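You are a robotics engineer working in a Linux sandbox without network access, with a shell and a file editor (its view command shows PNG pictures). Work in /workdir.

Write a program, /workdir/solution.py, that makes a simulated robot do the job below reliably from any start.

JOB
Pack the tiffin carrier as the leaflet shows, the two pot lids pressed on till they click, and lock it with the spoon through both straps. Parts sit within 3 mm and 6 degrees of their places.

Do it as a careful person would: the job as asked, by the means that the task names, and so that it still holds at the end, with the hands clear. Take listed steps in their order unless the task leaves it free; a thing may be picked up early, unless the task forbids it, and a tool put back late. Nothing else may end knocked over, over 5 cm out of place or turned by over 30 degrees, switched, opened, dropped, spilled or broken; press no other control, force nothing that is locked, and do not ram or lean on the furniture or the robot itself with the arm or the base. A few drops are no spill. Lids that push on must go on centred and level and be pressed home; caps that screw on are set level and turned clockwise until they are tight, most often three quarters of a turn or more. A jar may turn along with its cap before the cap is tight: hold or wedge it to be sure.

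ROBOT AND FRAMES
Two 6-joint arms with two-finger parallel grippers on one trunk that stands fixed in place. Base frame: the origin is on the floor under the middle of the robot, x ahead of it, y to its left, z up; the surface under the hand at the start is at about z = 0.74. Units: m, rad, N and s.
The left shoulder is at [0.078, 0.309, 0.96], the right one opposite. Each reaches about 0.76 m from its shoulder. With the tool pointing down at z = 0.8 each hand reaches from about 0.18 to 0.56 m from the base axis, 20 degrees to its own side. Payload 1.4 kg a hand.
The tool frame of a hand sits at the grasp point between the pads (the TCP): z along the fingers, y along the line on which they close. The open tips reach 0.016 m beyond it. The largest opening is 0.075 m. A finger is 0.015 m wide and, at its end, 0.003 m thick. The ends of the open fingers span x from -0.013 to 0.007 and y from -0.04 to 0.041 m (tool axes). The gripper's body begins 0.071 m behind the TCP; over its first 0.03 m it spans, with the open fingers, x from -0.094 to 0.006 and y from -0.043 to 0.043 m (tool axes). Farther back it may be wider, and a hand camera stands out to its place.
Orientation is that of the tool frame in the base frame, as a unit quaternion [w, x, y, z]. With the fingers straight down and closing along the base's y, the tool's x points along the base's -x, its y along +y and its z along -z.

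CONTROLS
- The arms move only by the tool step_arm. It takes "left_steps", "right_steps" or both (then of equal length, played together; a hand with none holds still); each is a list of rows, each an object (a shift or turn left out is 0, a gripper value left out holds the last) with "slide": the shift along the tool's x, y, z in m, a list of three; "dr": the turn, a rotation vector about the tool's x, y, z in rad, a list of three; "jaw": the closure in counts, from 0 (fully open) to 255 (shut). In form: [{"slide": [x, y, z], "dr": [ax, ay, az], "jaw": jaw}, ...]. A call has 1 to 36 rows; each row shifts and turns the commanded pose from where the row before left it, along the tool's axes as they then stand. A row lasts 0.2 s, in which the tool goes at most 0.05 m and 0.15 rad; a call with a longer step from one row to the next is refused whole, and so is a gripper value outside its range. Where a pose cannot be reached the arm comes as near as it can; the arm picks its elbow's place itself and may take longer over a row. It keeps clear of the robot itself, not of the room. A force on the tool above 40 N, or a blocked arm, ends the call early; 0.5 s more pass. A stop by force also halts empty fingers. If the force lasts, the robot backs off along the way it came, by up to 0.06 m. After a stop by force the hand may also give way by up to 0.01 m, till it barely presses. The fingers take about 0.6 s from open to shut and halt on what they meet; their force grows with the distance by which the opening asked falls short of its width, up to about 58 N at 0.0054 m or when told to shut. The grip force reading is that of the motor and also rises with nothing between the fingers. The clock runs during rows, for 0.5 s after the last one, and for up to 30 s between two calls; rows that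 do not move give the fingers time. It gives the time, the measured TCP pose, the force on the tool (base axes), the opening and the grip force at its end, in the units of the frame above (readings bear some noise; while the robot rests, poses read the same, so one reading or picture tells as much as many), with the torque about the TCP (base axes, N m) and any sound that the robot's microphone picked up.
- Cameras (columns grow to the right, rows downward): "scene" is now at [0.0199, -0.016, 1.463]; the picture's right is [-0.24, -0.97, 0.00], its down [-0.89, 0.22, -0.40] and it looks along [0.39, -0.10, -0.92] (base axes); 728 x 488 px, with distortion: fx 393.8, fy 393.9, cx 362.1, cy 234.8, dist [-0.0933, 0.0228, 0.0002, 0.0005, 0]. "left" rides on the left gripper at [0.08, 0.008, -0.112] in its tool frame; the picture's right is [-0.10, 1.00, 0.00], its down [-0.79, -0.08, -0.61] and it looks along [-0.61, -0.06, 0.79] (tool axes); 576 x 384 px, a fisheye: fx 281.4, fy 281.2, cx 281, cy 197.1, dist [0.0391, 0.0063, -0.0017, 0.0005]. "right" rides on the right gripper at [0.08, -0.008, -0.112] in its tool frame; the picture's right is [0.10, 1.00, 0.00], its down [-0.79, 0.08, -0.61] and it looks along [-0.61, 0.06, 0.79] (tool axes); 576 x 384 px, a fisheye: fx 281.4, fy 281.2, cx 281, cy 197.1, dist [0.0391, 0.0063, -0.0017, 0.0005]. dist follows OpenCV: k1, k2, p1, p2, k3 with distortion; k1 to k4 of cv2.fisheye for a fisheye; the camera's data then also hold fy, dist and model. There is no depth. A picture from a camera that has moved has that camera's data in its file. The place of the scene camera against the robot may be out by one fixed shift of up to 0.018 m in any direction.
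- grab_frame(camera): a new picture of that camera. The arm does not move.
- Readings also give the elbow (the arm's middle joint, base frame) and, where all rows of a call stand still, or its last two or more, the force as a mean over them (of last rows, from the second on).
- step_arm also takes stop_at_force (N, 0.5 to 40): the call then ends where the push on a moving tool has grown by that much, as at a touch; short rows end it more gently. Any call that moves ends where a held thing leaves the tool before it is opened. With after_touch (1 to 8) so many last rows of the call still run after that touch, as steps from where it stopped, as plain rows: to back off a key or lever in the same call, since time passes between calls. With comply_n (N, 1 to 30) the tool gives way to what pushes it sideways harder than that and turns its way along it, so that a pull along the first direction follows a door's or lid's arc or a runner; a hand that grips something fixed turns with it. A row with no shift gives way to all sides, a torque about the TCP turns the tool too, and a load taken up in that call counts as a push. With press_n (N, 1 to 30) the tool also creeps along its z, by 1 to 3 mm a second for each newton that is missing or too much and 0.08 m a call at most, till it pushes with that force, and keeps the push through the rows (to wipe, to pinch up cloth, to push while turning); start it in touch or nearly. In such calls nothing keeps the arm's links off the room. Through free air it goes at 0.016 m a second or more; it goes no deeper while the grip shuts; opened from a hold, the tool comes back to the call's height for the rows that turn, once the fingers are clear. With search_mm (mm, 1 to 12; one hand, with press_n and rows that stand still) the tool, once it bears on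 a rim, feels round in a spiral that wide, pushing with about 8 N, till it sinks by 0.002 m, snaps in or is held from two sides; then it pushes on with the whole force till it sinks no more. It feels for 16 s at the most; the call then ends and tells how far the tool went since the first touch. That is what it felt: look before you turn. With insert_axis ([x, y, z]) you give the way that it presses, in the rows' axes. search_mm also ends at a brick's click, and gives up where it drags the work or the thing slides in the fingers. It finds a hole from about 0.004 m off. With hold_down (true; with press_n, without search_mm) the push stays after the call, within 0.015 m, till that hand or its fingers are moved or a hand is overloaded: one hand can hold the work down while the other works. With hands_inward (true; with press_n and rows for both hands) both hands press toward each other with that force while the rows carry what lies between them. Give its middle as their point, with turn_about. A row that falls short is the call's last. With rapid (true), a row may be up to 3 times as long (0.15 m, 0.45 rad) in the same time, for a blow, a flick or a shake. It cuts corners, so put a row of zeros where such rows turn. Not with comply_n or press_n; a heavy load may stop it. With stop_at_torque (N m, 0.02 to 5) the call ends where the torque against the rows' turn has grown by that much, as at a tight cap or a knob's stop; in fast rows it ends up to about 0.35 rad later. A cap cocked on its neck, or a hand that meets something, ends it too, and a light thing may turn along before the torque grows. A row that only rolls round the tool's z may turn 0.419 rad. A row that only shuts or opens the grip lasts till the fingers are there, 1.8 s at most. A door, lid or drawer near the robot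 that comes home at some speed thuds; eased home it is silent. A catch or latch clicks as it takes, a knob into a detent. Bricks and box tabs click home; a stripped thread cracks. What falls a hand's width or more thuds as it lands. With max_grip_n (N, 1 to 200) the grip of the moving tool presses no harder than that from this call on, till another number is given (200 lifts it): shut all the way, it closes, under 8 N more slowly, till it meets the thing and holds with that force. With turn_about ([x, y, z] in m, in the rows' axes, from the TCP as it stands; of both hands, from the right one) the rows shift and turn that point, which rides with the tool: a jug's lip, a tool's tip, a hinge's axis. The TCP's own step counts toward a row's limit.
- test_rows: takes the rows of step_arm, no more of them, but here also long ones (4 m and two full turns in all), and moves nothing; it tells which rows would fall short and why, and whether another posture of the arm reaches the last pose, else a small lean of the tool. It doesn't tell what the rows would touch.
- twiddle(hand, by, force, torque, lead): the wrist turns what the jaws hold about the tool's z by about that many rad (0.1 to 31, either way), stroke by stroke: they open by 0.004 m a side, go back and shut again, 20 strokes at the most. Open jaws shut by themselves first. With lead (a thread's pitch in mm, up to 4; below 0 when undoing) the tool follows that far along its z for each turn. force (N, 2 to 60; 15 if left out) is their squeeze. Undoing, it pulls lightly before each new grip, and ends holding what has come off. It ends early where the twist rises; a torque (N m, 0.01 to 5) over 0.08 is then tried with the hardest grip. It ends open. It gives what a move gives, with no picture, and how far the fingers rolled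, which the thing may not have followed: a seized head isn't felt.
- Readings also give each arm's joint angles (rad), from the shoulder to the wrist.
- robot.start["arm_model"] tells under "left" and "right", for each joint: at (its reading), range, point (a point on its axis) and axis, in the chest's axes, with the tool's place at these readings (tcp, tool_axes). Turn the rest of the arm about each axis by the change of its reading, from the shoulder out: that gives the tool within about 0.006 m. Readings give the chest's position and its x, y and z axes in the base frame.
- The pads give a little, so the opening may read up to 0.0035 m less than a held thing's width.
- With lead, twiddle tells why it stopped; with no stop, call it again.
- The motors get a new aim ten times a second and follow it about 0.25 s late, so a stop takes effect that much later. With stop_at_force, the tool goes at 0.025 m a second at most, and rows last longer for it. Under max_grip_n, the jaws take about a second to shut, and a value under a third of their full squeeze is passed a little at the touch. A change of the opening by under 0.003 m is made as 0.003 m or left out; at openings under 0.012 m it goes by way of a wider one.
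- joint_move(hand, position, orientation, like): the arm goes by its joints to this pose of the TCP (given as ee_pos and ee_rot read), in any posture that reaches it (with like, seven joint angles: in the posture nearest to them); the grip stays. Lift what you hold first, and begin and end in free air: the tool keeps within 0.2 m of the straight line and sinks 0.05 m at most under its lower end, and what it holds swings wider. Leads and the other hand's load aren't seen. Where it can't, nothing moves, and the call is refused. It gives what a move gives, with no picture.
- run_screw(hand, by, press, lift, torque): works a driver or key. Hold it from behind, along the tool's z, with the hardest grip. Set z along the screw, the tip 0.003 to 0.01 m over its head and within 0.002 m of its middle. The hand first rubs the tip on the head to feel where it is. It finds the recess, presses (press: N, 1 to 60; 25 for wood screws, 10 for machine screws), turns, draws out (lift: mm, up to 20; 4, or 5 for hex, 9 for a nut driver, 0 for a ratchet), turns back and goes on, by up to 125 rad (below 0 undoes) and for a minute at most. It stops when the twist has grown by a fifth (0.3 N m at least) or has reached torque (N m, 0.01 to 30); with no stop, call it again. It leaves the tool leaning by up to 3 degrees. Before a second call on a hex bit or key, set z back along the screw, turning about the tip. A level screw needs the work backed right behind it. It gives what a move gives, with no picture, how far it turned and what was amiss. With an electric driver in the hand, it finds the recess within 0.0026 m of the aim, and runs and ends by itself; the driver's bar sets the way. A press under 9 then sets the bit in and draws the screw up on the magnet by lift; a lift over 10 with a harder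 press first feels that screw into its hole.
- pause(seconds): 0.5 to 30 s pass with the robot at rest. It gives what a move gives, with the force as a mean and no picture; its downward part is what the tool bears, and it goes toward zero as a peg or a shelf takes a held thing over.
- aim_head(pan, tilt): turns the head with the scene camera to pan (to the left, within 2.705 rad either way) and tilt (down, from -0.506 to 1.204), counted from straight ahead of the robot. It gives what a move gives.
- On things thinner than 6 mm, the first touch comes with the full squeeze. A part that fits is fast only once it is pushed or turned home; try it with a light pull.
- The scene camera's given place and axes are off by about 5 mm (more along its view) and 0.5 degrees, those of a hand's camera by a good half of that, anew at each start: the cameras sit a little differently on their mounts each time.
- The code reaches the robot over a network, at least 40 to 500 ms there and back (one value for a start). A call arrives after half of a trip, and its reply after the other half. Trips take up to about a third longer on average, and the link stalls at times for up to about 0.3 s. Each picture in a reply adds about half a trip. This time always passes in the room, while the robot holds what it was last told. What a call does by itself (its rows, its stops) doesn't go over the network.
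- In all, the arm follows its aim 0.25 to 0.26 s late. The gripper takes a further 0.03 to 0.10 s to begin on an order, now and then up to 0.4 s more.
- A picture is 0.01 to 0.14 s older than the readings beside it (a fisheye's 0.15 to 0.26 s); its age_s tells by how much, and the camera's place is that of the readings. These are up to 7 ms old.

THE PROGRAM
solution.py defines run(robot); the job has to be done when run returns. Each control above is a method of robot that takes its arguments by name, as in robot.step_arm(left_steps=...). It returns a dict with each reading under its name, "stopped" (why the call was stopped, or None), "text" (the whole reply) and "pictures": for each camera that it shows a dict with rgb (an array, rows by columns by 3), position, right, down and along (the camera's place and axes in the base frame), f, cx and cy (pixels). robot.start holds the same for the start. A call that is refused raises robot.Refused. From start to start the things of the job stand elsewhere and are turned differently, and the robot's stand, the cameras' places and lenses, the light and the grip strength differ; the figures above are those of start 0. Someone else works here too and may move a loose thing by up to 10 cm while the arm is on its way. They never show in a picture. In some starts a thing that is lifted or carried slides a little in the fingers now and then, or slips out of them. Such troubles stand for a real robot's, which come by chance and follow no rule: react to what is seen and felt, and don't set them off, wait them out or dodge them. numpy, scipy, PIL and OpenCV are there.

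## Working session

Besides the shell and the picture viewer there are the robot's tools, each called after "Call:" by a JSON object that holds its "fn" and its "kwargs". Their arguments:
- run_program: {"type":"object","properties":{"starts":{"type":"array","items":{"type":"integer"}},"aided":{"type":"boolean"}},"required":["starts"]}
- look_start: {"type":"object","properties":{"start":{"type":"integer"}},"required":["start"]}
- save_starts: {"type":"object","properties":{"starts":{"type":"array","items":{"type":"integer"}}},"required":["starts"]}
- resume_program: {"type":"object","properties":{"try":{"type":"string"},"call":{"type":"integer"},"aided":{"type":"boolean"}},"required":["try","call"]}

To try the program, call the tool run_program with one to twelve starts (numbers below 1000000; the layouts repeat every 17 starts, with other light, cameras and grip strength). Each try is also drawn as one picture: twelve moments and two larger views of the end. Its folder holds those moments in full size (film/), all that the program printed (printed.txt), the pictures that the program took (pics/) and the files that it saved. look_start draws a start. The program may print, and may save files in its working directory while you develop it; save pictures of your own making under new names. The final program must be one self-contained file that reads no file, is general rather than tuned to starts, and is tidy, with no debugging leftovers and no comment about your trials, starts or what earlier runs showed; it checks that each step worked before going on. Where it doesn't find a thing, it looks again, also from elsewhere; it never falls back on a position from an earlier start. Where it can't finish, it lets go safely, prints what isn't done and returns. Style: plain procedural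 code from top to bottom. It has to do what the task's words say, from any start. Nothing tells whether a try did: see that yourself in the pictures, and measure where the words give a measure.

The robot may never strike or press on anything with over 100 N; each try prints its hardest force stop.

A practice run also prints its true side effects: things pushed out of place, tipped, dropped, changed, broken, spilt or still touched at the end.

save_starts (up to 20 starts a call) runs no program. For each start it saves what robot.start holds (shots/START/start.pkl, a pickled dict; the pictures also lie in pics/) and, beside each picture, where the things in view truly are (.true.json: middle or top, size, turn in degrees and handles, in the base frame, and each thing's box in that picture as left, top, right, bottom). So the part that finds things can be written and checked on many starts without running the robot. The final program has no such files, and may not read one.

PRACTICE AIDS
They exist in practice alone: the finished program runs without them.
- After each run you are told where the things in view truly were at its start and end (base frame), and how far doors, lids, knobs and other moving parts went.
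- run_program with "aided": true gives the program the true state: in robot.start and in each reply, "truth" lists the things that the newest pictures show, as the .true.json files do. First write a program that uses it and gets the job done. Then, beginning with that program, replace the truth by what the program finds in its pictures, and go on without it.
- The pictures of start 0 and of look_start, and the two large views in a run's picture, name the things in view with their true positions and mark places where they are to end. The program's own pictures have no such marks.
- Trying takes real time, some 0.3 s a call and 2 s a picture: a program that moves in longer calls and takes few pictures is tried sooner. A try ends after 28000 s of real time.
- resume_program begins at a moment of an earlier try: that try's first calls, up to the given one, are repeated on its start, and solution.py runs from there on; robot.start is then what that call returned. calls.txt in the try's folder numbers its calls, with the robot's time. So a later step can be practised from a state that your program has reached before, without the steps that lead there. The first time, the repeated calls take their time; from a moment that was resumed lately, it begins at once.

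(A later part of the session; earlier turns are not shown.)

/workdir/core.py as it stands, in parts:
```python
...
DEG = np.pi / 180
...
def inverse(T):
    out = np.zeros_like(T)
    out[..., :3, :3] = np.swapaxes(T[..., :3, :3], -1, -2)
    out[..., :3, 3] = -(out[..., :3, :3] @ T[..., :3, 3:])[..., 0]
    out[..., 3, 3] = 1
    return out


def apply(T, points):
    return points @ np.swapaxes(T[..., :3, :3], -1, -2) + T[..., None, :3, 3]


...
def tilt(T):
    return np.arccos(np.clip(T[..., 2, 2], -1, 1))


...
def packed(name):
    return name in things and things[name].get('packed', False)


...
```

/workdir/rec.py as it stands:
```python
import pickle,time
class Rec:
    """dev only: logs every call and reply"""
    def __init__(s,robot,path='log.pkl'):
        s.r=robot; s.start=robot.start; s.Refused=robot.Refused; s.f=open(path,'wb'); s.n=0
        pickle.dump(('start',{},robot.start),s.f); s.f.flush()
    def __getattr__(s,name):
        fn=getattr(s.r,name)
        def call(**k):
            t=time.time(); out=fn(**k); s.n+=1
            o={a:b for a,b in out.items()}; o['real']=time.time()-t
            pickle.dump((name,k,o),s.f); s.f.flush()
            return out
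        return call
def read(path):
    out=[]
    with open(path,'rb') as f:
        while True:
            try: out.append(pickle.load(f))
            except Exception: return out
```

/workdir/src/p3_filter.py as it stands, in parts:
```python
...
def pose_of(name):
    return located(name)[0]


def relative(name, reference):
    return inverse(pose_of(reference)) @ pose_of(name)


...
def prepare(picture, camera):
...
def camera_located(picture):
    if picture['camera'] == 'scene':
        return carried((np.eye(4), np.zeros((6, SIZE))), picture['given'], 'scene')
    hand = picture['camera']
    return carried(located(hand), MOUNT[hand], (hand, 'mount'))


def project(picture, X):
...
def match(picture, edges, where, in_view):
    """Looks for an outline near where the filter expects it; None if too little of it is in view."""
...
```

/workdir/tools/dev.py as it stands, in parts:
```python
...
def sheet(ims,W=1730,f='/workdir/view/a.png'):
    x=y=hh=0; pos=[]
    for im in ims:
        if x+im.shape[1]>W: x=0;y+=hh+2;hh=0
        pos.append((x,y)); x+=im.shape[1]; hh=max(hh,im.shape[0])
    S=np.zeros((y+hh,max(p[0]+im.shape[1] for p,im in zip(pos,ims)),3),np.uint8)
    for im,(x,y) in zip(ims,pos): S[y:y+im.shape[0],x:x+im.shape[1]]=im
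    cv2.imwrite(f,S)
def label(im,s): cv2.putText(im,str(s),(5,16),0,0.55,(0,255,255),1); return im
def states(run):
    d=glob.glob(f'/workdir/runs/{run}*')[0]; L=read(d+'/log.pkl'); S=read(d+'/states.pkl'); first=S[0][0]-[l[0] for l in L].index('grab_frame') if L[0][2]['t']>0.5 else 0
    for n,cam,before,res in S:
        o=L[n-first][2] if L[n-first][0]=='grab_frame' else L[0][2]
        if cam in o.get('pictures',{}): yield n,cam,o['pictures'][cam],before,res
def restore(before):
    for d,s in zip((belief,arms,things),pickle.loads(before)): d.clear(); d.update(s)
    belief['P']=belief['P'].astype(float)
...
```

```bash
cd /workdir; grep "spoon @frame\|SLIP\|Mishap" runs/029_start108/trace.txt | sed 's/ +-.*//; s/spoon @frame//' | grep -v BLOCKED | cut -c1-100 | head -120
```

```text
Mishap: the left hand was stopped: stopped in row 4 (left hand): the held thing left the tool; the c
Mishap: the left hand was stopped: stopped in row 4 (left hand): the held thing left the tool; the c
   SLIP curry tier 82 83 [ 0.4 -0.2 -1.9 -0.2 -0.1  2. ]
Mishap: the right hand was stopped: stopped in row 4 (right hand): the held thing left the tool; the
   SLIP empty tier 50 78 [-4.5 -0.2 -1.9 -0.2  3.7  0.5]
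Mishap: the right hand does not get to the red lid.
Mishap: the right hand does not get to the red lid.
Mishap: the right hand does not get to the red lid.
  aligned[863]  171,213: [0.8 -0.4 -1.0 -0.1 0.1 -0.1]
  step[867]  158,213: [0.2 2.8 -0.4 0.3 -0.2 -0.3]
  aligned[871]  158,213: [0.0 2.8 -0.9 0.7 -0.2 0.3]
  step[875]  157,209: [-0.4 -0.2 0.0 -0.6 -0.6 0.4]
  aligned[881]  157,209: [-0.4 0.3 1.2 0.0 -0.7 0.0]
  step[885]  147,209: [2.0 0.5 -1.9 -0.6 0.4 -0.0]
  aligned[885]  147,209: [2.0 0.5 -1.9 -0.6 0.4 -0.0]
  step[889]  135,209: [-0.7 -1.1 -1.4 -0.2 0.3 0.2]
  aligned[889]  135,209: [-0.7 -1.1 -1.4 -0.2 0.3 0.2]
  step[893]  122,209: [-1.2 -0.6 -1.7 -0.3 0.2 0.1]
  aligned[893]  122,209: [-1.2 -0.6 -1.7 -0.3 0.2 0.1]
  step[897]  104,209: [-2.0 -0.7 -1.3 -0.3 0.7 0.0]
  aligned[897]  104,209: [-2.0 -0.7 -1.3 -0.3 0.7 0.0]
  step[901]  86,209: [-0.1 0.5 -1.0 -1.0 -0.0 0.4]
  aligned[901]  86,209: [-0.1 0.5 -1.0 -1.0 -0.0 0.4]
  step[905]  66,209: [0.2 -0.5 -1.0 -0.1 0.6 -0.0]
  aligned[905]  66,209: [0.2 -0.5 -1.0 -0.1 0.6 -0.0]
  step[909]  52,209: [0.9 0.6 -1.4 -1.3 -0.4 0.6]
  aligned[909]  52,209: [0.9 0.6 -1.4 -1.3 -0.4 0.6]
  step[913]  37,209: [1.2 0.2 -1.3 -0.5 -0.3 0.0]
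  aligned[931]  37,209: [-1.1 0.1 0.7 -0.3 -0.0 0.1]
  step[932]  27,209: [6.4 -0.1 -1.8 -0.4 0.2 0.1]
  aligned[942]  37,209: [-0.5 0.2 1.1 0.0 0.2 -0.1]
  step[943]  27,211: [6.5 -0.3 -1.3 -0.6 -1.3 0.2]
  aligned[959]  37,209: [-0.3 0.4 -2.0 -0.1 -0.3 0.2]
  step[960]  27,207: [6.5 0.4 -0.4 -0.2 0.3 0.2]
  aligned[964]  37,209: [0.6 0.8 -1.2 0.1 0.5 -0.0]
  step[965]  27,209: [6.6 -1.6 -0.5 -0.6 -0.9 0.0]
  aligned[977]  37,209: [0.3 -1.2 0.4 -0.1 -0.3 0.0]
  step[981]  27,209: [5.3 1.0 -2.4 -0.3 0.1 -0.2]
  step[985]  27,209: [5.0 0.9 -1.5 -0.2 0.6 -0.1]
   SLIP spoon 26 38 [ 1.  -0.8 -0.8  0.5 -1.5  0.9]
  aligned[1013]  37,209: [1.4 -0.9 -0.3 0.6 -2.8 0.7]
  step[1014]  27,212: [7.7 -0.3 -4.0 0.3 -1.9 0.1]
  aligned[1042]  37,209: [-0.8 1.0 -0.9 -0.1 1.8 -0.2]
  step[1043]  27,205: [7.0 -0.2 0.7 0.0 -1.1 -0.1]
  aligned[1071]  37,209: [-1.3 0.9 -1.1 -0.7 0.6 -0.0]
  step[1072]  27,206: [8.3 -1.6 0.1 -1.2 -0.8 0.3]
  aligned[1100]  37,209: [0.8 0.7 0.2 -0.4 -1.6 0.1]
  step[1101]  27,211: [7.9 -1.9 -2.7 -0.5 -0.9 0.1]
  aligned[1129]  37,209: [0.8 -1.8 0.8 -0.0 -0.9 0.1]
  step[1130]  27,211: [9.8 1.2 -1.8 -0.0 -0.6 0.1]
  aligned[1156]  37,209: [0.1 -1.5 -1.2 -0.1 0.4 -0.1]
  step[1160]  27,206: [1.1 1.4 2.0 -0.9 0.8 0.1]
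  aligned[1160]  27,209: [1.1 -1.3 -0.7 -0.9 0.8 0.1]
  step[1164]  15,206: [3.8 1.4 1.4 -0.1 0.1 0.0]
  step[1168]  15,206: [2.9 1.5 1.2 -0.4 0.3 0.0]
  aligned[1176]  27,209: [-3.3 -1.1 -0.9 0.3 0.7 0.1]
  step[1180]  15,208: [3.5 1.3 -0.5 -0.5 0.2 0.2]
  step[1184]  15,208: [3.3 1.5 -0.4 0.4 -0.2 0.1]
  aligned[1212]  27,209: [-3.5 -0.9 -1.5 0.4 0.9 -0.0]
  step[1213]  15,204: [8.3 1.0 1.5 -0.3 -1.0 0.0]
  aligned[1221]  27,209: [-3.5 -1.0 -1.2 0.3 1.0 0.1]
  step[1222]  15,206: [7.6 0.0 -0.1 -0.4 -1.2 0.1]
  aligned[1230]  27,209: [-3.8 -1.3 -1.2 -0.2 0.7 0.2]
  step[1234]  15,206: [5.6 3.7 0.9 -0.0 -0.2 -0.1]
  step[1238]  15,206: [5.0 3.7 0.7 0.4 -0.0 -0.0]
  aligned[1253]  27,209: [-2.0 -0.9 -0.7 0.7 0.1 -0.0]
  step[1257]  15,210: [3.4 1.6 -1.9 0.0 -0.1 0.1]
  step[1261]  15,210: [2.2 1.5 -1.8 0.0 0.2 0.0]
  aligned[1289]  27,209: [-2.0 -0.9 -2.6 -0.2 -0.1 0.4]
  step[1290]  15,202: [9.2 0.5 3.5 0.0 -0.1 0.2]
  aligned[1318]  27,209: [-1.0 -0.7 -0.6 0.3 0.9 -0.2]
  step[1319]  15,203: [11.1 -1.4 1.9 -0.5 -1.9 -0.0]
  aligned[1323]  27,209: [-1.2 -0.8 -1.4 -0.5 -0.3 -0.1]
  step[1327]  15,209: [5.7 -0.9 -1.6 -1.3 -0.4 -0.1]
  step[1331]  15,209: [5.2 -1.1 -1.3 -0.9 -0.1 -0.1]
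  aligned[1350]  27,209: [0.5 -1.5 -0.3 0.4 0.6 0.7]
  step[1354]  15,209: [2.3 3.9 -0.9 1.1 -0.5 0.4]
  step[1358]  15,209: [1.4 4.1 -1.1 1.3 -0.4 0.2]
Mishap: the spoon cannot be lined up.
  aligned[1424]  171,213: [-0.7 0.0 -0.5 -0.5 0.1 0.4]
  step[1428]  158,213: [1.6 1.9 -1.0 -0.7 -0.6 -0.4]
  aligned[1428]  158,213: [1.6 1.9 -1.0 -0.7 -0.6 -0.4]
  step[1432]  157,209: [0.8 1.0 1.4 -0.8 -0.8 0.0]
  aligned[1455]  157,209: [-0.1 -0.5 0.1 0.0 -0.3 -0.2]
  step[1459]  147,209: [1.0 1.0 -1.6 -0.1 1.1 0.2]
  aligned[1459]  147,209: [1.0 1.0 -1.6 -0.1 1.1 0.2]
  step[1463]  135,209: [-0.1 0.8 -1.8 -0.7 0.2 0.2]
  aligned[1463]  135,209: [-0.1 0.8 -1.8 -0.7 0.2 0.2]
  step[1467]  122,209: [-0.7 -0.3 -1.7 -0.7 0.1 0.0]
  aligned[1467]  122,209: [-0.7 -0.3 -1.7 -0.7 0.1 0.0]
  step[1471]  104,209: [-0.4 -1.2 -0.4 -0.3 0.6 0.4]
  aligned[1471]  104,209: [-0.4 -1.2 -0.4 -0.3 0.6 0.4]
  step[1475]  86,209: [-0.6 -0.2 -0.8 -0.4 1.1 0.3]
  aligned[1475]  86,209: [-0.6 -0.2 -0.8 -0.4 1.1 0.3]
  step[1479]  66,209: [0.1 -0.8 -0.1 -0.1 0.6 0.5]
  aligned[1479]  66,209: [0.1 -0.8 -0.1 -0.1 0.6 0.5]
  step[1483]  52,209: [3.1 -0.8 0.0 -0.9 0.6 0.4]
  aligned[1483]  52,209: [3.1 -0.8 0.0 -0.9 0.6 0.4]
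  step[1487]  37,209: [1.4 -1.3 -0.5 -0.5 -0.5 0.1]
  aligned[1509]  37,209: [-0.1 -0.6 1.1 -0.5 -1.0 0.1]
  step[1510]  27,209: [7.0 -0.5 0.9 -0.6 -0.4 0.1]
  aligned[1518]  37,209: [-0.9 -1.2 1.9 -0.1 -0.3 -0.0]
  step[1519]  27,211: [7.4 -1.7 -0.8 -0.3 0.1 0.0]
  aligned[1542]  37,209: [0.5 0.9 -0.5 -0.3 1.7 0.1]
  step[1543]  27,207: [6.8 1.0 -1.4 0.3 -1.4 0.1]
  aligned[1552]  37,209: [-1.3 1.4 -0.5 0.0 0.2 -0.0]
  step[1556]  27,209: [3.8 -0.7 -1.5 -0.4 -0.9 -0.0]
  aligned[1556]  27,209: [3.8 1.2 -1.5 -0.4 -0.9 -0.0]
  step[1560]  15,209: [4.3 -0.7 -1.4 -1.1 -0.2 0.1]
  step[1564]  15,209: [4.1 -0.5 -1.8 -1.0 -0.4 0.1]
  aligned[1576]  27,209: [-0.2 1.2 1.3 -0.3 -0.7 0.2]
  step[1580]  15,211: [3.5 -0.6 -3.0 -0.9 -1.6 0.1]
  step[1584]  15,211: [0.3 -0.6 -2.2 -1.0 -0.9 0.1]
  left[1589]  15,209: [0.6 0.6 -2.0 0.0 -0.8 0.2]
  left[1593]  15,209: [0.6 0.6 -2.0 0.3 -0.8 0.2]
```

```bash
cd /workdir; cat > tools/s36.py <<'E'
import re,glob,sys,numpy as np
np.set_printoptions(precision=1,suppress=True,linewidth=170)
D={}
for f in sorted(glob.glob('/workdir/runs/02[89]_*/trace.txt')):
    L=open(f).read().split('\n'); last=None; al=None
    for i,l in enumerate(L):
        m=re.match(r'\s+m\[\d+\].* r rows (\d+) miss \[([^\]]*)\]',l)
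        if m: last=np.array(m.group(2).split(),float)
        m=re.match(r'\s+(step|aligned)\[\d+\] spoon @frame (\d+),(\d+): \[([^\]]*)\]',l)
        if m:
            v=np.array(m.group(4).split(),float)
            if m.group(1)=='aligned': al=v+np.r_[0,0,int(m.group(3))-209,0,0,0]
            elif v[0]<5 and al is not None and m.group(3) in('208','209','213'):
                D.setdefault(int(m.group(2)),[]).append(np.r_[last,v[:3],v[2]+90*np.radians(v[4])])
for k in sorted(D,reverse=True):
    A=np.array(D[k]); print(k,len(A),'joint miss',A[:,:6].mean(0),'sd',A[:,:6].std(0),'xyz,nose z',A[:,6:].mean(0),'sd',A[:,6:].std(0))
E
python tools/s36.py
```

```text
158 24 joint miss [ 0.8  0.2  0.8 -1.1  0.2 -0.6] sd [5.5 4.1 4.4 4.1 2.3 5.3] xyz,nose z [ 0.7 -0.  -0.5 -0.4] sd [1.3 1.1 1.4 1.5]
157 24 joint miss [-0.5  0.6 -0.  -1.7 -0.7 -0.3] sd [3.  3.2 2.3 4.  2.5 4.3] xyz,nose z [-0.3  0.2  0.7  0.4] sd [0.8 0.7 1.2 1.2]
147 16 joint miss [-1.   1.6  0.7 -0.8 -0.8 -2.2] sd [4.  3.5 2.7 2.8 3.4 5.5] xyz,nose z [ 1.3  0.1 -1.3 -0.5] sd [1.1 0.8 0.9 0.9]
135 16 joint miss [ 0.4 -0.4  0.9 -0.3  0.8 -1.4] sd [3.4 4.4 3.3 3.1 2.1 4.1] xyz,nose z [ 0.5 -0.2 -0.9 -0.1] sd [0.9 0.7 1.  1. ]
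122 16 joint miss [-0.4  1.5  0.6 -1.9 -1.3 -0.9] sd [3.4 4.1 4.5 3.6 2.6 5.5] xyz,nose z [ 0.  -0.3 -0.9 -0.5] sd [0.9 0.6 1.2 1.3]
104 16 joint miss [-1.6  0.5  0.9 -2.2 -1.4 -2.8] sd [4.3 4.5 4.4 3.8 2.6 5.3] xyz,nose z [ 0.  -0.6 -0.9 -0.3] sd [1.2 0.6 0.6 1.1]
86 16 joint miss [-0.8 -0.6  0.9 -1.3 -0.8 -2.9] sd [3.  4.2 5.1 4.  3.1 4.5] xyz,nose z [-0.1 -0.7 -0.4  0.3] sd [1.3 0.7 0.8 1. ]
66 17 joint miss [-0.8 -0.9  0.4  2.7 -0.4 -2.9] sd [3.2 4.3 3.2 8.1 3.1 4.2] xyz,nose z [ 0.9 -0.6 -0.5  0.4] sd [1.7 0.8 0.8 2. ]
52 17 joint miss [-1.4 -2.1  0.8  2.  -2.1 -1.6] sd [4.  3.7 3.9 4.7 3.5 4.8] xyz,nose z [ 1.2 -0.2 -0.6  0.4] sd [1.4 0.7 0.8 1.8]
37 15 joint miss [-1.1 -0.7 -0.1  3.1 -2.9 -2.4] sd [2.7 4.1 4.4 5.6 3.6 3.1] xyz,nose z [ 1.3 -0.5 -0.7 -0.3] sd [1.1 0.7 0.8 2.2]
27 13 joint miss [-0.5 -1.4  0.8  7.1  0.8 -0.8] sd [1.2 3.6 4.  6.3 3.7 2.7] xyz,nose z [ 2.4  0.1 -0.4 -0.3] sd [1.2 0.9 0.9 1.2]
15 17 joint miss [-1.1 -1.  -0.1  5.1  1.6 -2.4] sd [1.9 2.7 4.4 6.5 7.5 4.1] xyz,nose z [ 1.9  0.6 -0.8 -0.6] sd [1.6 1.5 0.6 0.9]
14 6 joint miss [-0.3 -3.3 -4.5  9.2  5.2 -1.8] sd [1.5 5.7 3.9 7.9 4.3 3.3] xyz,nose z [ 1.7  1.1 -0.3  0. ] sd [1.6 0.8 0.7 1.5]
```

```bash
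cd /workdir/tools; sed -n 827,1157p ../runs/029_start116/trace.txt | grep -v "^   m\[" | sed 's/ +-.*//' | cut -c1-140 | grep -v "checkpoint\|BLOCKED" | head -150
```

```text
===== red lid right 8.1 lean 8 [ 1.3  0.  18.9] red pot [ 402.2 -136.2]
   p[654] right 
   p[656] right 
   p[658] right spon!:0.71/0
   p[660] right 
   p[663] right redd:1.00/1
  in hand [ 0.8 -0.  -0.7  0.7 -0.9 -0.1] 0.0446
   p[665] right empr:0.93/6 frae:0.97/0 redt:0.98/1 redd:1.00/0 gret!:0.20/1
   p[667] right empr:0.95/1 frae:0.97/1 redd:0.94/0 redt:0.74/0 gret!:0.33/0
  aligned[667] red lid @red p 0,66: [-0.2 -1.2 0.1 -0.4 0.0 -0.0]
   p[669] right empr:0.90/1 frae:0.97/1 redd:1.00/0 gret!:0.21/0
  step[669] red lid @red p 0,30: [0.8 -0.8 -0.5 0.1 -0.0 -0.0]
   p[671] right empr:0.92/0 frae:0.97/2 redd:0.94/0 gret!:0.20/0
  aligned[671] red lid @red p 0,30: [0.4 0.6 0.0 0.6 -0.2 -0.0]
   p[673] right empr:0.92/3 frae:0.97/0 redd:1.00/0 gret:0.57/16
  step[673] red lid @red p 0,19: [1.0 0.6 4.4 0.3 -0.8 -0.0]
   p[675] right empr:0.91/2 frae:0.94/0 redd:1.00/0 gret:0.59/3
  step[675] red lid @red p 0,19: [1.6 0.7 4.3 -0.1 -0.5 0.0]
   p[677] right empr:0.92/2 frae:0.94/1 gret:0.44/1 redd:0.75/0
   p[679] right empr:0.95/1 frae:0.97/1 redd:1.00/0 gret:0.56/0
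   p[681] right empr:0.95/1 frae:0.97/1 redd:1.00/0 gret:0.54/0
   p[683] right empr:0.94/0 frae:0.98/1 redd:0.94/0 gret:0.51/0
   p[685] right empr:0.93/1 frae:0.97/0 redd:0.94/0 gret:0.51/1
  aligned[685] red lid @red p 0,30: [1.5 -0.5 -0.8 -0.6 0.3 -0.0]
   p[687] right empr:0.94/2 frae:0.94/1 redd:1.00/0 gret:0.58/0
  step[687] red lid @red p 1,19: [-0.7 0.3 3.8 -0.3 0.6 -0.0]
   p[689] right empr:0.95/1 frae:0.94/1 redd:1.00/0 gret:0.55/0
  step[689] red lid @red p 1,19: [-0.7 0.3 4.0 -0.4 0.4 -0.0]
   p[691] right empr:0.95/5 frae:0.94/1 redd:1.00/0 gret:0.61/0
   p[693] right empr:0.93/0 frae:0.97/1 redd:0.88/0 gret:0.57/1
  aligned[693] red lid @red p 0,30: [-1.2 0.8 -0.7 0.4 -0.1 -0.0]
   p[695] right empr:0.95/1 frae:1.00/1 redt!:0.02/0 redd:1.00/1 gret:0.44/0
  step[695] red lid @red p -1,19: [0.6 -0.7 -2.3 -0.1 -0.9 0.0]
  press 8[696] red lid @red p 0,19: [-0.1 -1.4 -1.9 -0.1 -1.0 0.0]
  press 14[697] red lid @red p 0,19: [-0.6 -0.1 -1.9 0.1 -0.8 -0.0]
  press 19[698] red lid @red p 0,19: [-0.6 0.7 -2.3 0.3 -0.7 -0.0]
   p[702] right empr:0.95/1 frae:1.00/1 redt!:0.17/2 gret:0.56/0 redd:1.00/1
  left[702] red lid @red p 0,19: [-0.7 -1.1 -3.6 0.5 -0.9 -0.0]
   p[704] right empr:0.96/0 frae:0.93/1 redt!:0.03/1 gret:0.64/0 redd:1.00/1
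  left[704] red lid @red p 0,19: [-0.7 -0.9 -3.4 0.4 -0.7 -0.0]
   p[705] scene empr:0.95/0 frae:0.88/2 gret:0.77/0 redt:0.81/0 redd:0.63/3
===== green lid right 1.2 lean 0 [ 0.  0. 19.] green pot [367.1 -98.9]
   p[708] right frae:0.93/1
   p[710] right 
   p[712] right 
   p[714] right gred:0.92/0
   p[717] right frae:0.97/1 gred:1.00/1
  in hand [ 2.3 -0.   1.3  0.7 -1.1  0.1] 0.0446
   p[719] right empr:0.97/3 frae:0.95/2 gred:1.00/1 gret:0.53/0 redd:0.78/0
  aligned[719] green lid @green 0,66: [-0.3 -1.4 0.2 -0.2 -0.8 0.0]
   p[721] right empr:1.00/1 frae:0.94/2 redd:0.60/2 gred:0.94/0
  step[721] green lid @green 0,30: [0.4 -1.3 1.1 0.5 -0.2 -0.0]
   p[724] right empr:1.00/1 frae:0.95/1 redd!:0.54/1 gred:0.98/0
  aligned[724] green lid @green 0,30: [-0.1 0.1 0.3 0.1 -0.5 -0.0]
   p[726] right empr:0.92/2 frae:0.93/1 redd!:0.45/1 gred:0.94/1
  step[726] green lid @green 0,19: [0.1 0.6 4.5 0.3 -0.5 -0.0]
   p[728] right empr:1.00/1 frae:1.00/1 redd!:0.48/3 gred:0.99/0
  step[728] green lid @green 0,19: [-0.5 0.9 3.9 0.4 -1.1 -0.0]
   p[730] right empr:1.00/1 frae:0.95/1 redd!:0.55/1 gret!:0.01/0 gred:0.94/1
   p[732] right empr:0.95/1 frae:0.95/0 redd!:0.48/1 gred:0.86/0
   p[734] right empr:0.97/1 frae:0.95/0 redd!:0.49/0 gred:0.81/0
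  aligned[734] green lid @green 0,30: [1.3 -0.4 0.5 -0.1 -0.4 0.0]
   p[736] right empr:0.97/2 frae:0.93/1 redd!:0.49/1 gred:0.98/0
  step[736] green lid @green 1,19: [0.1 0.2 4.5 -0.2 -0.4 0.0]
   p[738] right empr:1.00/0 frae:0.97/0 redd!:0.49/1 gred:1.00/0
  step[738] green lid @green 1,19: [-0.3 0.1 4.5 -0.2 -0.8 0.0]
   p[740] right empr:1.00/1 frae:0.92/0 redd!:0.54/1 gred:0.98/0
   p[743] right empr:1.00/1 frae:0.92/0 redd:0.58/0 gret!:0.00/0 gred:0.94/0
  aligned[743] green lid @green 0,30: [-1.0 0.0 -0.1 -0.1 0.0 -0.0]
   p[745] right empr:1.00/2 frae:0.94/3 redd!:0.54/1 gred:0.98/0
  step[745] green lid @green -1,19: [1.2 0.5 4.9 -0.3 -0.6 0.0]
   p[747] right empr:0.97/1 frae:0.95/0 redd!:0.46/0 gred:0.99/0
  step[747] green lid @green -1,19: [0.5 0.4 4.5 -0.3 -1.2 0.0]
   p[749] right empr:0.97/1 frae:0.94/1 redd!:0.54/0 gret!:0.00/0 gred:0.91/1
   p[751] right empr:1.00/3 frae:0.94/1 redd:0.60/0 gred:0.92/0
   p[755] right empr:1.00/1 frae:0.94/1 redd:0.72/0 gred:0.81/0 gret!:0.02/0
  aligned[755] green lid @green 0,30: [-0.0 1.1 0.7 0.0 -0.3 -0.0]
   p[757] right empr:1.00/2 frae:0.97/1 redd!:0.49/0 gred:0.87/0
  step[757] green lid @green 0,19: [-0.7 0.1 4.3 -0.6 -0.6 0.0]
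   p[759] right empr:1.00/1 frae:0.98/1 redd!:0.46/1 gret!:0.00/0 gred:0.93/1
  step[759] green lid @green 0,19: [-1.0 0.1 4.4 -1.0 -0.2 0.0]
   p[761] right empr:0.95/1 frae:0.97/1 redd:0.62/1 gret!:0.02/0 gred:0.95/0
   p[764] right empr:1.00/2 frae:0.89/1 redd:0.68/0 gred:0.90/0
   p[767] right empr:1.00/1 frae:0.94/1 redd:0.69/0 gred:0.96/1
   p[769] right empr:0.95/1 frae:0.94/0 redd:0.66/0 gred:0.73/0
  aligned[769] green lid @green 0,30: [0.1 -2.1 -0.0 -0.3 -0.6 0.0]
   p[771] right empr:0.97/1 frae:0.93/1 redd:0.62/0 gred:0.72/1
  step[771] green lid @green 0,19: [0.7 0.0 4.7 -0.2 0.4 -0.0]
   p[773] right empr:1.00/1 frae:0.94/0 redd:0.62/1 gred:0.98/0
  step[773] green lid @green 0,19: [-0.4 0.3 4.1 -0.3 -0.1 0.0]
   p[775] right empr:1.00/2 frae:0.92/1 redd:0.65/1 gred:0.90/0
   p[777] right empr:1.00/0 frae:0.95/1 redd:0.79/0 gred:0.88/0
  aligned[777] green lid @green 0,30: [2.4 -0.8 -0.1 0.3 0.3 0.0]
   p[779] right empr:1.00/1 frae:0.93/0 redd:0.61/0 gred:0.86/1
  step[779] green lid @green 3,19: [0.1 0.4 4.0 -0.0 -0.0 0.0]
   p[781] right empr:1.00/0 frae:0.91/1 redd:0.62/0 gred:0.81/0
  step[781] green lid @green 3,19: [-0.2 0.2 4.0 -0.1 -0.2 0.0]
   p[783] right empr:1.00/1 frae:0.91/1 redd:0.80/0 gred:0.85/1
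   p[786] right empr:0.95/1 frae:0.91/1 redd:0.77/0 gret!:0.01/0 gred:0.85/0
  aligned[786] green lid @green 0,30: [-2.1 -0.3 -0.3 0.4 -0.3 -0.0]
   p[788] right empr:1.00/1 frae:0.91/1 redd!:0.54/0 gred:0.97/0
  step[788] green lid @green -3,19: [1.2 0.5 4.2 -0.1 -0.6 0.0]
   p[790] right empr:1.00/1 frae:0.94/1 redd!:0.39/0 gred:0.89/0
  step[790] green lid @green -3,19: [1.8 1.1 4.1 0.0 -0.1 -0.0]
   p[792] right empr:0.98/1 frae:0.94/0 redd:0.65/0 gret!:0.00/0 gred:0.85/0
   p[795] right empr:0.95/1 frae:0.96/2 redd:0.67/0 gret!:0.00/0 gred:0.94/0
  aligned[795] green lid @green 0,30: [-1.9 1.5 0.1 0.0 -0.1 -0.0]
   p[797] right empr:1.00/4 frae:0.93/0 redd:0.73/0 gret!:0.01/0 gred:0.84/0
  step[797] green lid @green -2,19: [3.4 1.6 6.2 0.1 -1.2 -0.0]
   p[799] right empr:1.00/2 frae:0.93/1 redd:0.63/0 gret!:0.00/0 gred:0.93/0
  step[799] green lid @green -2,19: [4.5 2.3 4.8 -0.4 -1.5 0.0]
   p[801] right empr:1.00/0 frae:0.94/1 redd:0.73/0 gret!:0.00/0 gred:0.89/0
   p[804] right empr:0.98/0 frae:0.94/0 redd:0.75/0 gret!:0.25/0 gred:0.91/0
  aligned[804] green lid @green 0,30: [1.7 1.8 -0.2 -0.4 0.0 -0.0]
   p[806] right empr:1.00/4 frae:0.93/1 redd:0.70/0 gret!:0.00/0 gred:0.85/0
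  step[806] green lid @green 2,19: [1.5 0.9 7.1 -0.4 -0.7 0.0]
   p[808] right empr:1.00/0 frae:0.94/0 redd:0.57/1 gred:0.85/0
  step[808] green lid @green 2,19: [1.3 0.2 4.8 -0.2 -0.1 0.0]
   p[810] right empr:0.93/1 frae:0.93/0 redd:0.62/0 gret!:0.00/0 gred:0.94/0
   p[814] right empr:0.95/3 frae:0.90/1 redd:0.85/0 gret!:0.00/0 gred:0.91/0
   p[818] right empr:1.00/3 frae:0.91/1 redd:0.95/0 gred:0.90/0
   p[822] right empr:0.97/0 frae:0.91/0 redd:0.88/0 gred:0.94/0
   p[826] right empr:0.97/0 frae:0.91/0 redd:0.86/0 gred:0.95/0
  aligned[826] green lid @green 0,30: [3.8 -1.6 0.8 0.7 -0.5 -0.0]
   p[828] right empr:1.00/7 frae:0.90/2 redd:0.88/0 gred:0.96/0
  step[828] green lid @green 2,19: [2.1 1.6 10.4 0.0 1.1 0.0]
   p[830] right empr:1.00/1 frae:0.87/0 redd:0.88/0 gred:0.97/0
  step[830] green lid @green 2,19: [1.6 -1.0 10.8 -0.0 0.4 -0.0]
   p[832] right empr:1.00/3 frae:0.90/5 redd:0.87/0 gred:0.94/0
   p[836] right empr:1.00/0 frae:0.92/1 redd:0.85/0 gred:0.87/0
   p[840] right empr:1.00/0 frae:0.87/0 redd:0.89/0 gred:0.89/0
Mishap: the green lid cannot be lined up.
   p[842] scene empr:0.90/0 frae:0.88/1 redd!:0.50/0 gret:0.64/0 gred!:0.50/0
   p[844] right empr:0.68/1 frae:0.98/1 gred:0.93/1
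   p[846] right empr:0.63/1 frae:0.97/1 gred:0.93/1
  aligned[846] green lid @table 370,60: [-0.3 1.6 -2.0 0.5 -0.5 -0.0]
   p[848] right frae:0.97/1 gred:1.00/0
  step[848] green lid @table 370,0: [-1.6 -0.8 -0.8 -0.2 0.3 -0.0]
   p[851] right frae:0.92/0
  left[851] green lid @table 370,0: [-1.9 -0.5 -0.7 -0.2 0.3 -0.0]
   p[853] right empr:0.75/1 frae:0.97/0
  left[853] green lid @table 370,0: [-2.0 -0.5 -0.5 -0.3 0.3 -0.0]
   p[856] scene empr:0.88/0 frae:0.89/0 redd:1.00/0 gret:0.82/1
===== green lid right 1.1 lean 0 [ 0.  0. 19.] green pot [369.4 -98. ]
   p[860] right empr:0.68/2 frae:0.95/2
   p[862] right frae:0.94/0
   p[864] right frae:0.99/1
   p[866] right frae:0.95/1
   p[868] right frae:0.96/0 gred:0.99/1
   p[871] right empr:0.70/5 frae:0.94/2 gred:0.92/1
```

```bash
cd /workdir/tools; export OMP_NUM_THREADS=1; cat > s37.py <<'E'
from dev import *
run=sys.argv[1]; names=sys.argv[2].split(','); a,b=int(sys.argv[3]),int(sys.argv[4])
d=glob.glob(f'/workdir/runs/{run}*')[0]; S=read(d+'/states.pkl'); last=None
for n,cam,before,res in S:
    if a<=n<=b:
        restore(before); v=np.concatenate([relative(k,'frame')[:3,3]*1e3 if packed(k) else np.zeros(3) for k in names])
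        if last is None or np.abs(v-last).max()>0.45: print(n,cam,v.round(1),(pose_of('frame')[:2,3]*1e3).round(1)); last=v
E
python s37.py 029_start116 "empty tier,red pot,green pot" 480 1000; cat > s38.py <<'E'
from dev import *
# s38.py run name calls: raw crops round a part
run,name=sys.argv[1:3]; want=[int(a) for a in sys.argv[3:]]; ims=[]
for n,cam,pic,before,res in states(run):
    if n in want:
        restore(before); p=prepare(pic,cam); uv=project(p,apply(inverse(camera_located(p)[0])@pose_of(name),np.array([[0,0,0.015]])))[0].round().astype(int)
        im=cv2.copyMakeBorder(p['rgb'][:,:,::-1],80,80,80,80,cv2.BORDER_CONSTANT)[uv[1]+10:uv[1]+150,uv[0]+10:uv[0]+150]
        im=cv2.resize((255*(im/255.)**0.6).astype(np.uint8),None,fx=3,fy=3,interpolation=cv2.INTER_CUBIC)
        ims.append(label(im[::-1,::-1].copy() if cam!='scene' else im,n))
sheet(ims)
E
python s38.py 029_start116 "green pot" 719 724 726 728 738 759 781 808
```

```text
480 right [0. 0. 0. 0. 0. 0. 0. 0. 0.] [ 385.3 -119.5]
524 right [ -3.    1.  139.2   0.    0.    0.    0.    0.    0. ] [ 385.7 -118.6]
526 right [ -2.1  -0.9 138.9   0.    0.    0.    0.    0.    0. ] [ 385.3 -118.5]
527 scene [ -2.2  -1.5 139.5   0.    0.    0.    0.    0.    0. ] [ 384.1 -119.7]
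547 left [ -1.8  -2.  139.7   0.    0.    0.    0.    0.    0. ] [ 385.1 -119.7]
579 right [ -1.8  -2.5 139.9   0.    0.    0.    0.    0.    0. ] [ 385.3 -118.3]
582 right [ -1.8  -2.6 139.9  -0.8  22.7 147.9   0.    0.    0. ] [ 385.3 -118.6]
584 right [ -1.8  -2.7 140.   -1.   22.  147.2   0.    0.    0. ] [ 385.2 -118.6]
585 scene [ -1.8  -2.6 140.1  -1.   22.5 148.1   0.    0.    0. ] [ 386.1 -119.7]
590 left [ -1.8  -2.6 140.1  -1.   23.  148.9   0.    0.    0. ] [ 385.6 -119.2]
639 right [ -1.6  -2.4 140.4  -0.7  23.6 149.6   0.    0.    0. ] [ 385.5 -119. ]
648 right [ -1.5  -2.4 140.4  -0.6  23.9 149.9  -2.9 -25.4 147.4] [ 385.4 -119.1]
650 right [ -1.5  -2.4 140.4  -0.6  23.9 149.9  -3.1 -25.8 146.8] [ 385.4 -119.1]
675 right [ -1.6  -2.5 140.3  -0.6  23.9 149.8  -2.8 -27.1 149.5] [ 384.9 -117.9]
```

View /workdir/view/a.png

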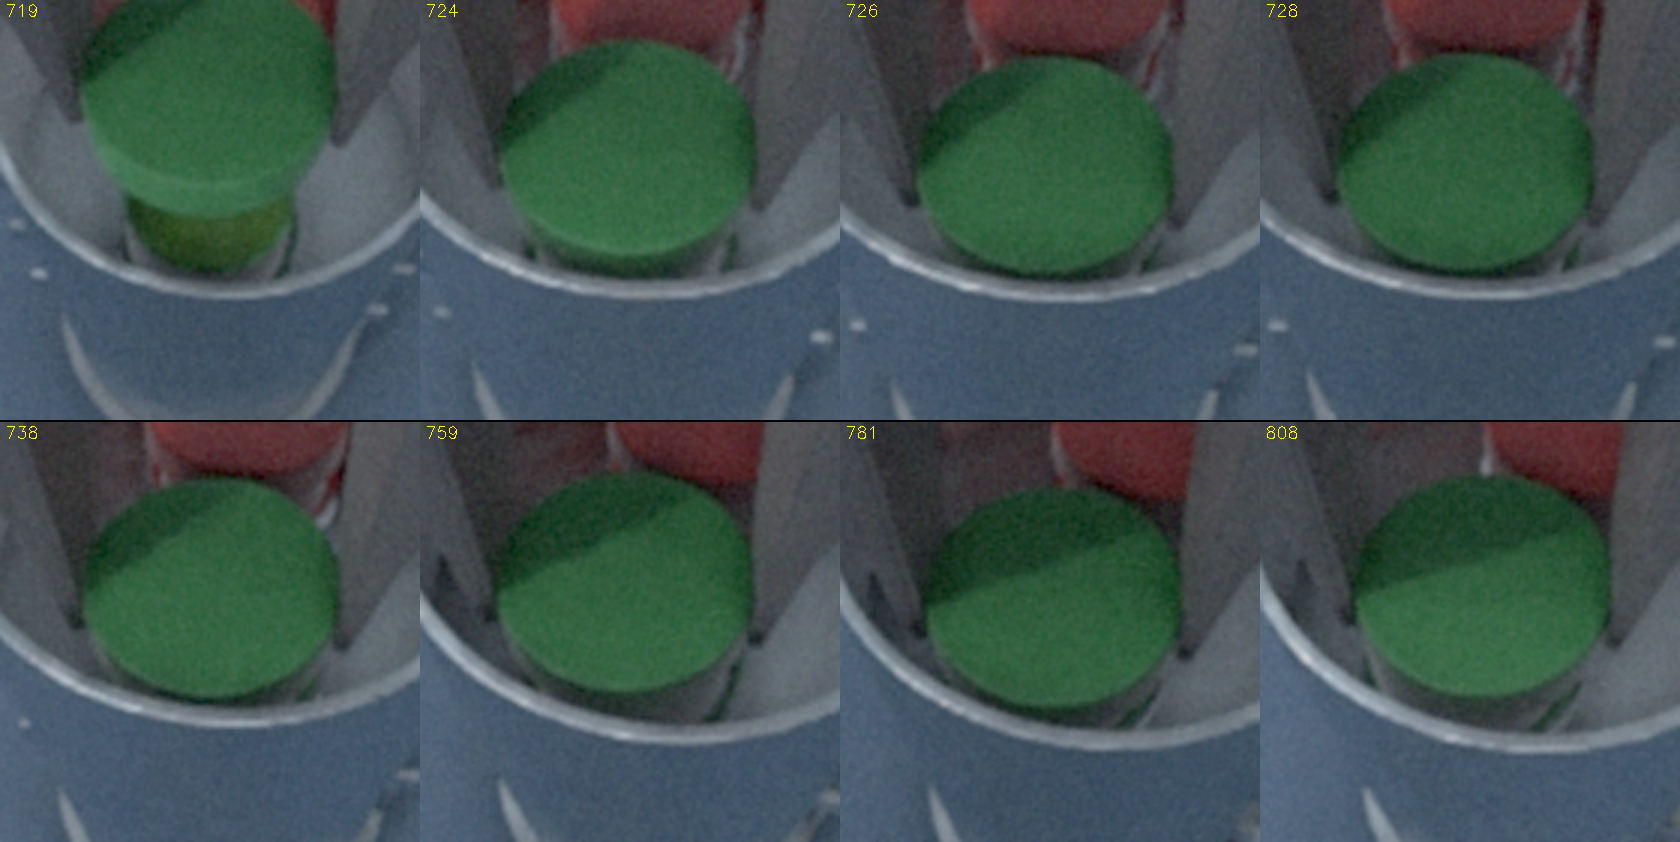

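```bash
cd /workdir/tools; export OMP_NUM_THREADS=1; cat > s39.py <<'E'
from dev import *
import re
for d in sorted(glob.glob('/workdir/runs/02[89]_*')):
    T=open(d+'/trace.txt').read(); S=read(d+'/states.pkl'); calls=[s[0] for s in S]
    for col in ('red','green'):
        B=re.findall(r'BLOCKED\[(\d+)\] '+col+r' lid @'+col+r'[^:]*,19: \[([^\]]*)\]',T); Lf=re.findall(r'left\[(\d+)\] '+col+r' lid @'+col+r'[^:]*,19: \[([^\]]*)\]',T)
        H=re.findall(r'aligned\[(\d+)\] '+col+r' lid @'+col+r'[^:]*,30: \[([^\]]*)\]',T)
        if not Lf: continue
        i=np.searchsorted(calls,int(H[0][0])); restore(S[i][2]); P=relative(col+' pot','empty tier'); E=relative('empty tier','frame'); p0=P[:3,3]*1e3; tl=tilt(P)/DEG
        i=np.searchsorted(calls,int(Lf[-1][0])); restore(S[i+1][2]); Ld=relative(col+' lid','empty tier')
        print(d[-8:],col[0],'pot z %.1f tilt %.1f tier z %.1f'%(p0[2],tl,E[2,3]*1e3),'lid on tier z %.1f'%(Ld[2,3]*1e3),'seated',Lf[-1][1].split()[2],'lid-pot xy',(Ld[:2,3]*1e3-p0[:2]).round(1),'blocked',[float(b[1].split()[2]) for b in B][:5])
E
python s39.py
```

```text
start100 r pot z 9.4 tilt 0.7 tier z 139.9 lid on tier z 24.9 seated -3.5 lid-pot xy [-0.8 -1. ] blocked []
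start100 g pot z 9.4 tilt 0.4 tier z 139.9 lid on tier z 25.2 seated -3.3 lid-pot xy [-0.7  1.1] blocked []
start101 r pot z 9.7 tilt 0.9 tier z 139.7 lid on tier z 24.9 seated -3.7 lid-pot xy [ 0.7 -1.1] blocked [10.0, 7.5, 10.2, 11.0, 11.0]
start101 g pot z 9.4 tilt 0.6 tier z 139.7 lid on tier z 25.4 seated -2.9 lid-pot xy [-0.6  1.1] blocked []
_start85 r pot z 9.5 tilt 0.8 tier z 139.3 lid on tier z 25.8 seated -2.7 lid-pot xy [ 0.1 -1.2] blocked []
_start85 g pot z 9.7 tilt 0.4 tier z 139.3 lid on tier z 25.5 seated -3.2 lid-pot xy [0.7 0.3] blocked []
_start86 r pot z 9.3 tilt 0.7 tier z 140.0 lid on tier z 25.9 seated -2.4 lid-pot xy [ 0.3 -0.7] blocked []
_start86 g pot z 9.1 tilt 0.1 tier z 140.0 lid on tier z 25.7 seated -2.5 lid-pot xy [0.1 0.1] blocked []
_start87 r pot z 9.5 tilt 0.2 tier z 139.9 lid on tier z 25.8 seated -2.8 lid-pot xy [-0.1 -0.8] blocked []
_start87 g pot z 9.4 tilt 0.5 tier z 139.9 lid on tier z 25.3 seated -3.1 lid-pot xy [-0.6  0.6] blocked []
_start88 r pot z 9.4 tilt 0.5 tier z 140.1 lid on tier z 25.9 seated -2.5 lid-pot xy [-0.4 -0.9] blocked []
_start88 g pot z 6.5 tilt 1.6 tier z 140.0 lid on tier z 25.9 seated 0.4 lid-pot xy [-0.5  0.4] blocked [8.4, 8.2, 8.7, 8.9]
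_start92 r pot z 9.3 tilt 0.6 tier z 140.3 lid on tier z 26.0 seated -2.3 lid-pot xy [0.1 0. ] blocked []
_start92 g pot z 8.4 tilt 0.2 tier z 140.3 lid on tier z 26.0 seated -1.4 lid-pot xy [-0.5  1.1] blocked []
_start94 r pot z 9.6 tilt 0.5 tier z 139.5 lid on tier z 25.5 seated -3.1 lid-pot xy [ 1.4 -1.5] blocked [5.3]
_start94 g pot z 6.2 tilt 0.4 tier z 139.5 lid on tier z 24.9 seated -0.4 lid-pot xy [ 0.4 -0.1] blocked []
_start96 r pot z 9.7 tilt 1.0 tier z 139.6 lid on tier z 25.0 seated -3.7 lid-pot xy [ 0.4 -1.9] blocked [4.9]
_start96 g pot z 9.5 tilt 0.2 tier z 139.7 lid on tier z 25.1 seated -3.5 lid-pot xy [0.2 1.7] blocked []
_start97 r pot z 9.5 tilt 1.0 tier z 139.3 lid on tier z 25.7 seated -2.6 lid-pot xy [ 2.5 -0.6] blocked [5.6, 5.4, 5.7, 5.1, 5.8]
_start97 g pot z 9.5 tilt 0.2 tier z 139.4 lid on tier z 25.9 seated -2.6 lid-pot xy [-0.2  1.5] blocked []
_start98 r pot z 9.6 tilt 0.5 tier z 139.9 lid on tier z 25.5 seated -3.2 lid-pot xy [ 1.  -0.8] blocked []
_start98 g pot z 9.6 tilt 0.6 tier z 139.9 lid on tier z 24.9 seated -3.7 lid-pot xy [1.  0.9] blocked [4.5]
start102 r pot z 9.6 tilt 0.8 tier z 139.6 lid on tier z 26.2 seated -2.4 lid-pot xy [ 0.3 -0.8] blocked []
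start102 g pot z 9.2 tilt 0.4 tier z 139.7 lid on tier z 25.3 seated -3.1 lid-pot xy [0.3 0.2] blocked []
start103 r pot z 9.6 tilt 2.0 tier z 139.8 lid on tier z 26.3 seated -2.2 lid-pot xy [-0.7 -1.5] blocked []
start103 g pot z 9.5 tilt 0.7 tier z 139.8 lid on tier z 25.3 seated -3.2 lid-pot xy [0.2 0.8] blocked []
start104 r pot z 9.4 tilt 0.3 tier z 140.2 lid on tier z 25.7 seated -2.8 lid-pot xy [ 0.3 -0.5] blocked []
start104 g pot z 6.5 tilt 1.1 tier z 140.2 lid on tier z 25.5 seated 0.0 lid-pot xy [-1.3 -1. ] blocked []
start105 r pot z 9.0 tilt 0.3 tier z 140.0 lid on tier z 26.1 seated -1.9 lid-pot xy [-0.5 -0.9] blocked []
start105 g pot z 9.8 tilt 1.1 tier z 140.0 lid on tier z 25.5 seated -3.3 lid-pot xy [-0.8  2.4] blocked []
start106 r pot z 9.5 tilt 0.5 tier z 140.0 lid on tier z 25.7 seated -2.9 lid-pot xy [-0.4 -0.5] blocked []
start106 g pot z 5.8 tilt 1.4 tier z 140.0 lid on tier z 25.7 seated 1.0 lid-pot xy [-1.   0.4] blocked []
start107 r pot z 9.5 tilt 0.2 tier z 139.8 lid on tier z 25.0 seated -3.7 lid-pot xy [ 0.1 -1.3] blocked [3.8, 4.2]
start107 g pot z 9.5 tilt 0.5 tier z 139.8 lid on tier z 25.5 seated -3.1 lid-pot xy [0.  0.8] blocked []
start108 r pot z 9.8 tilt 1.2 tier z 139.4 lid on tier z 25.8 seated -3.1 lid-pot xy [-1.7 -0.8] blocked []
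start108 g pot z 6.2 tilt 1.4 tier z 139.4 lid on tier z 24.6 seated -0.6 lid-pot xy [ 0.6 -0.5] blocked []
start109 r pot z 9.4 tilt 0.6 tier z 140.2 lid on tier z 25.0 seated -3.3 lid-pot xy [-0.  -1.6] blocked [4.5, 4.8, 3.6, 5.8]
start109 g pot z 9.7 tilt 0.4 tier z 140.3 lid on tier z 25.9 seated -2.8 lid-pot xy [0.2 2.8] blocked [4.5, 4.3, 4.0]
start114 r pot z 9.5 tilt 0.9 tier z 139.4 lid on tier z 26.3 seated -2.3 lid-pot xy [-0.2 -1. ] blocked []
start114 g pot z 6.2 tilt 1.1 tier z 139.4 lid on tier z 25.6 seated 0.3 lid-pot xy [ 0.4 -1.1] blocked []
start116 r pot z 9.6 tilt 0.7 tier z 140.4 lid on tier z 25.3 seated -3.4 lid-pot xy [-0.7 -1.1] blocked [4.3, 4.0]
start116 g pot z 9.3 tilt 1.0 tier z 140.3 lid on tier z 24.3 seated -4.0 lid-pot xy [-0.3  0.9] blocked [3.9, 4.5, 4.5, 4.4, 4.1]
start117 r pot z 9.4 tilt 0.7 tier z 140.0 lid on tier z 25.4 seated -3.0 lid-pot xy [-1.4 -1. ] blocked []
start117 g pot z 8.3 tilt 0.2 tier z 140.0 lid on tier z 25.1 seated -2.3 lid-pot xy [-0.4  0.8] blocked []
start118 r pot z 9.3 tilt 0.6 tier z 139.8 lid on tier z 25.0 seated -3.3 lid-pot xy [-1.  -1.2] blocked []
start118 g pot z 9.3 tilt 1.2 tier z 139.8 lid on tier z 25.9 seated -2.5 lid-pot xy [-0.5  1.1] blocked []
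```

```bash
cd /workdir; ls runs | head -100 | tr '\n' ' '; ls runs/029_start116 | grep -v ck_
```

```text
013_start12 013_start15 014_start19 014_start21 014_start23 014_start27 014_start28 014_start32 015_start23 015_start32 016_start23 017_start32 018_start32 019_start32 020_start32 021_start32 022_start32 023_start52 023_start54 023_start56 023_start58 023_start61 023_start64 024_start52 025_start13 026_start61 027_start68 027_start70 027_start72 027_start74 027_start76 027_start77 027_start79 027_start80 027_start81 027_start82 027_start83 027_start84 028_start100 028_start101 028_start85 028_start86 028_start87 028_start88 028_start92 028_start94 028_start96 028_start97 028_start98 028_start99 029_start102 029_start103 029_start104 029_start105 029_start106 029_start107 029_start108 029_start109 029_start114 029_start116 029_start117 029_start118 calls.txt
film
film.png
log.pkl
ov
pics
printed.txt
solution.py
states.pkl
trace.txt
```

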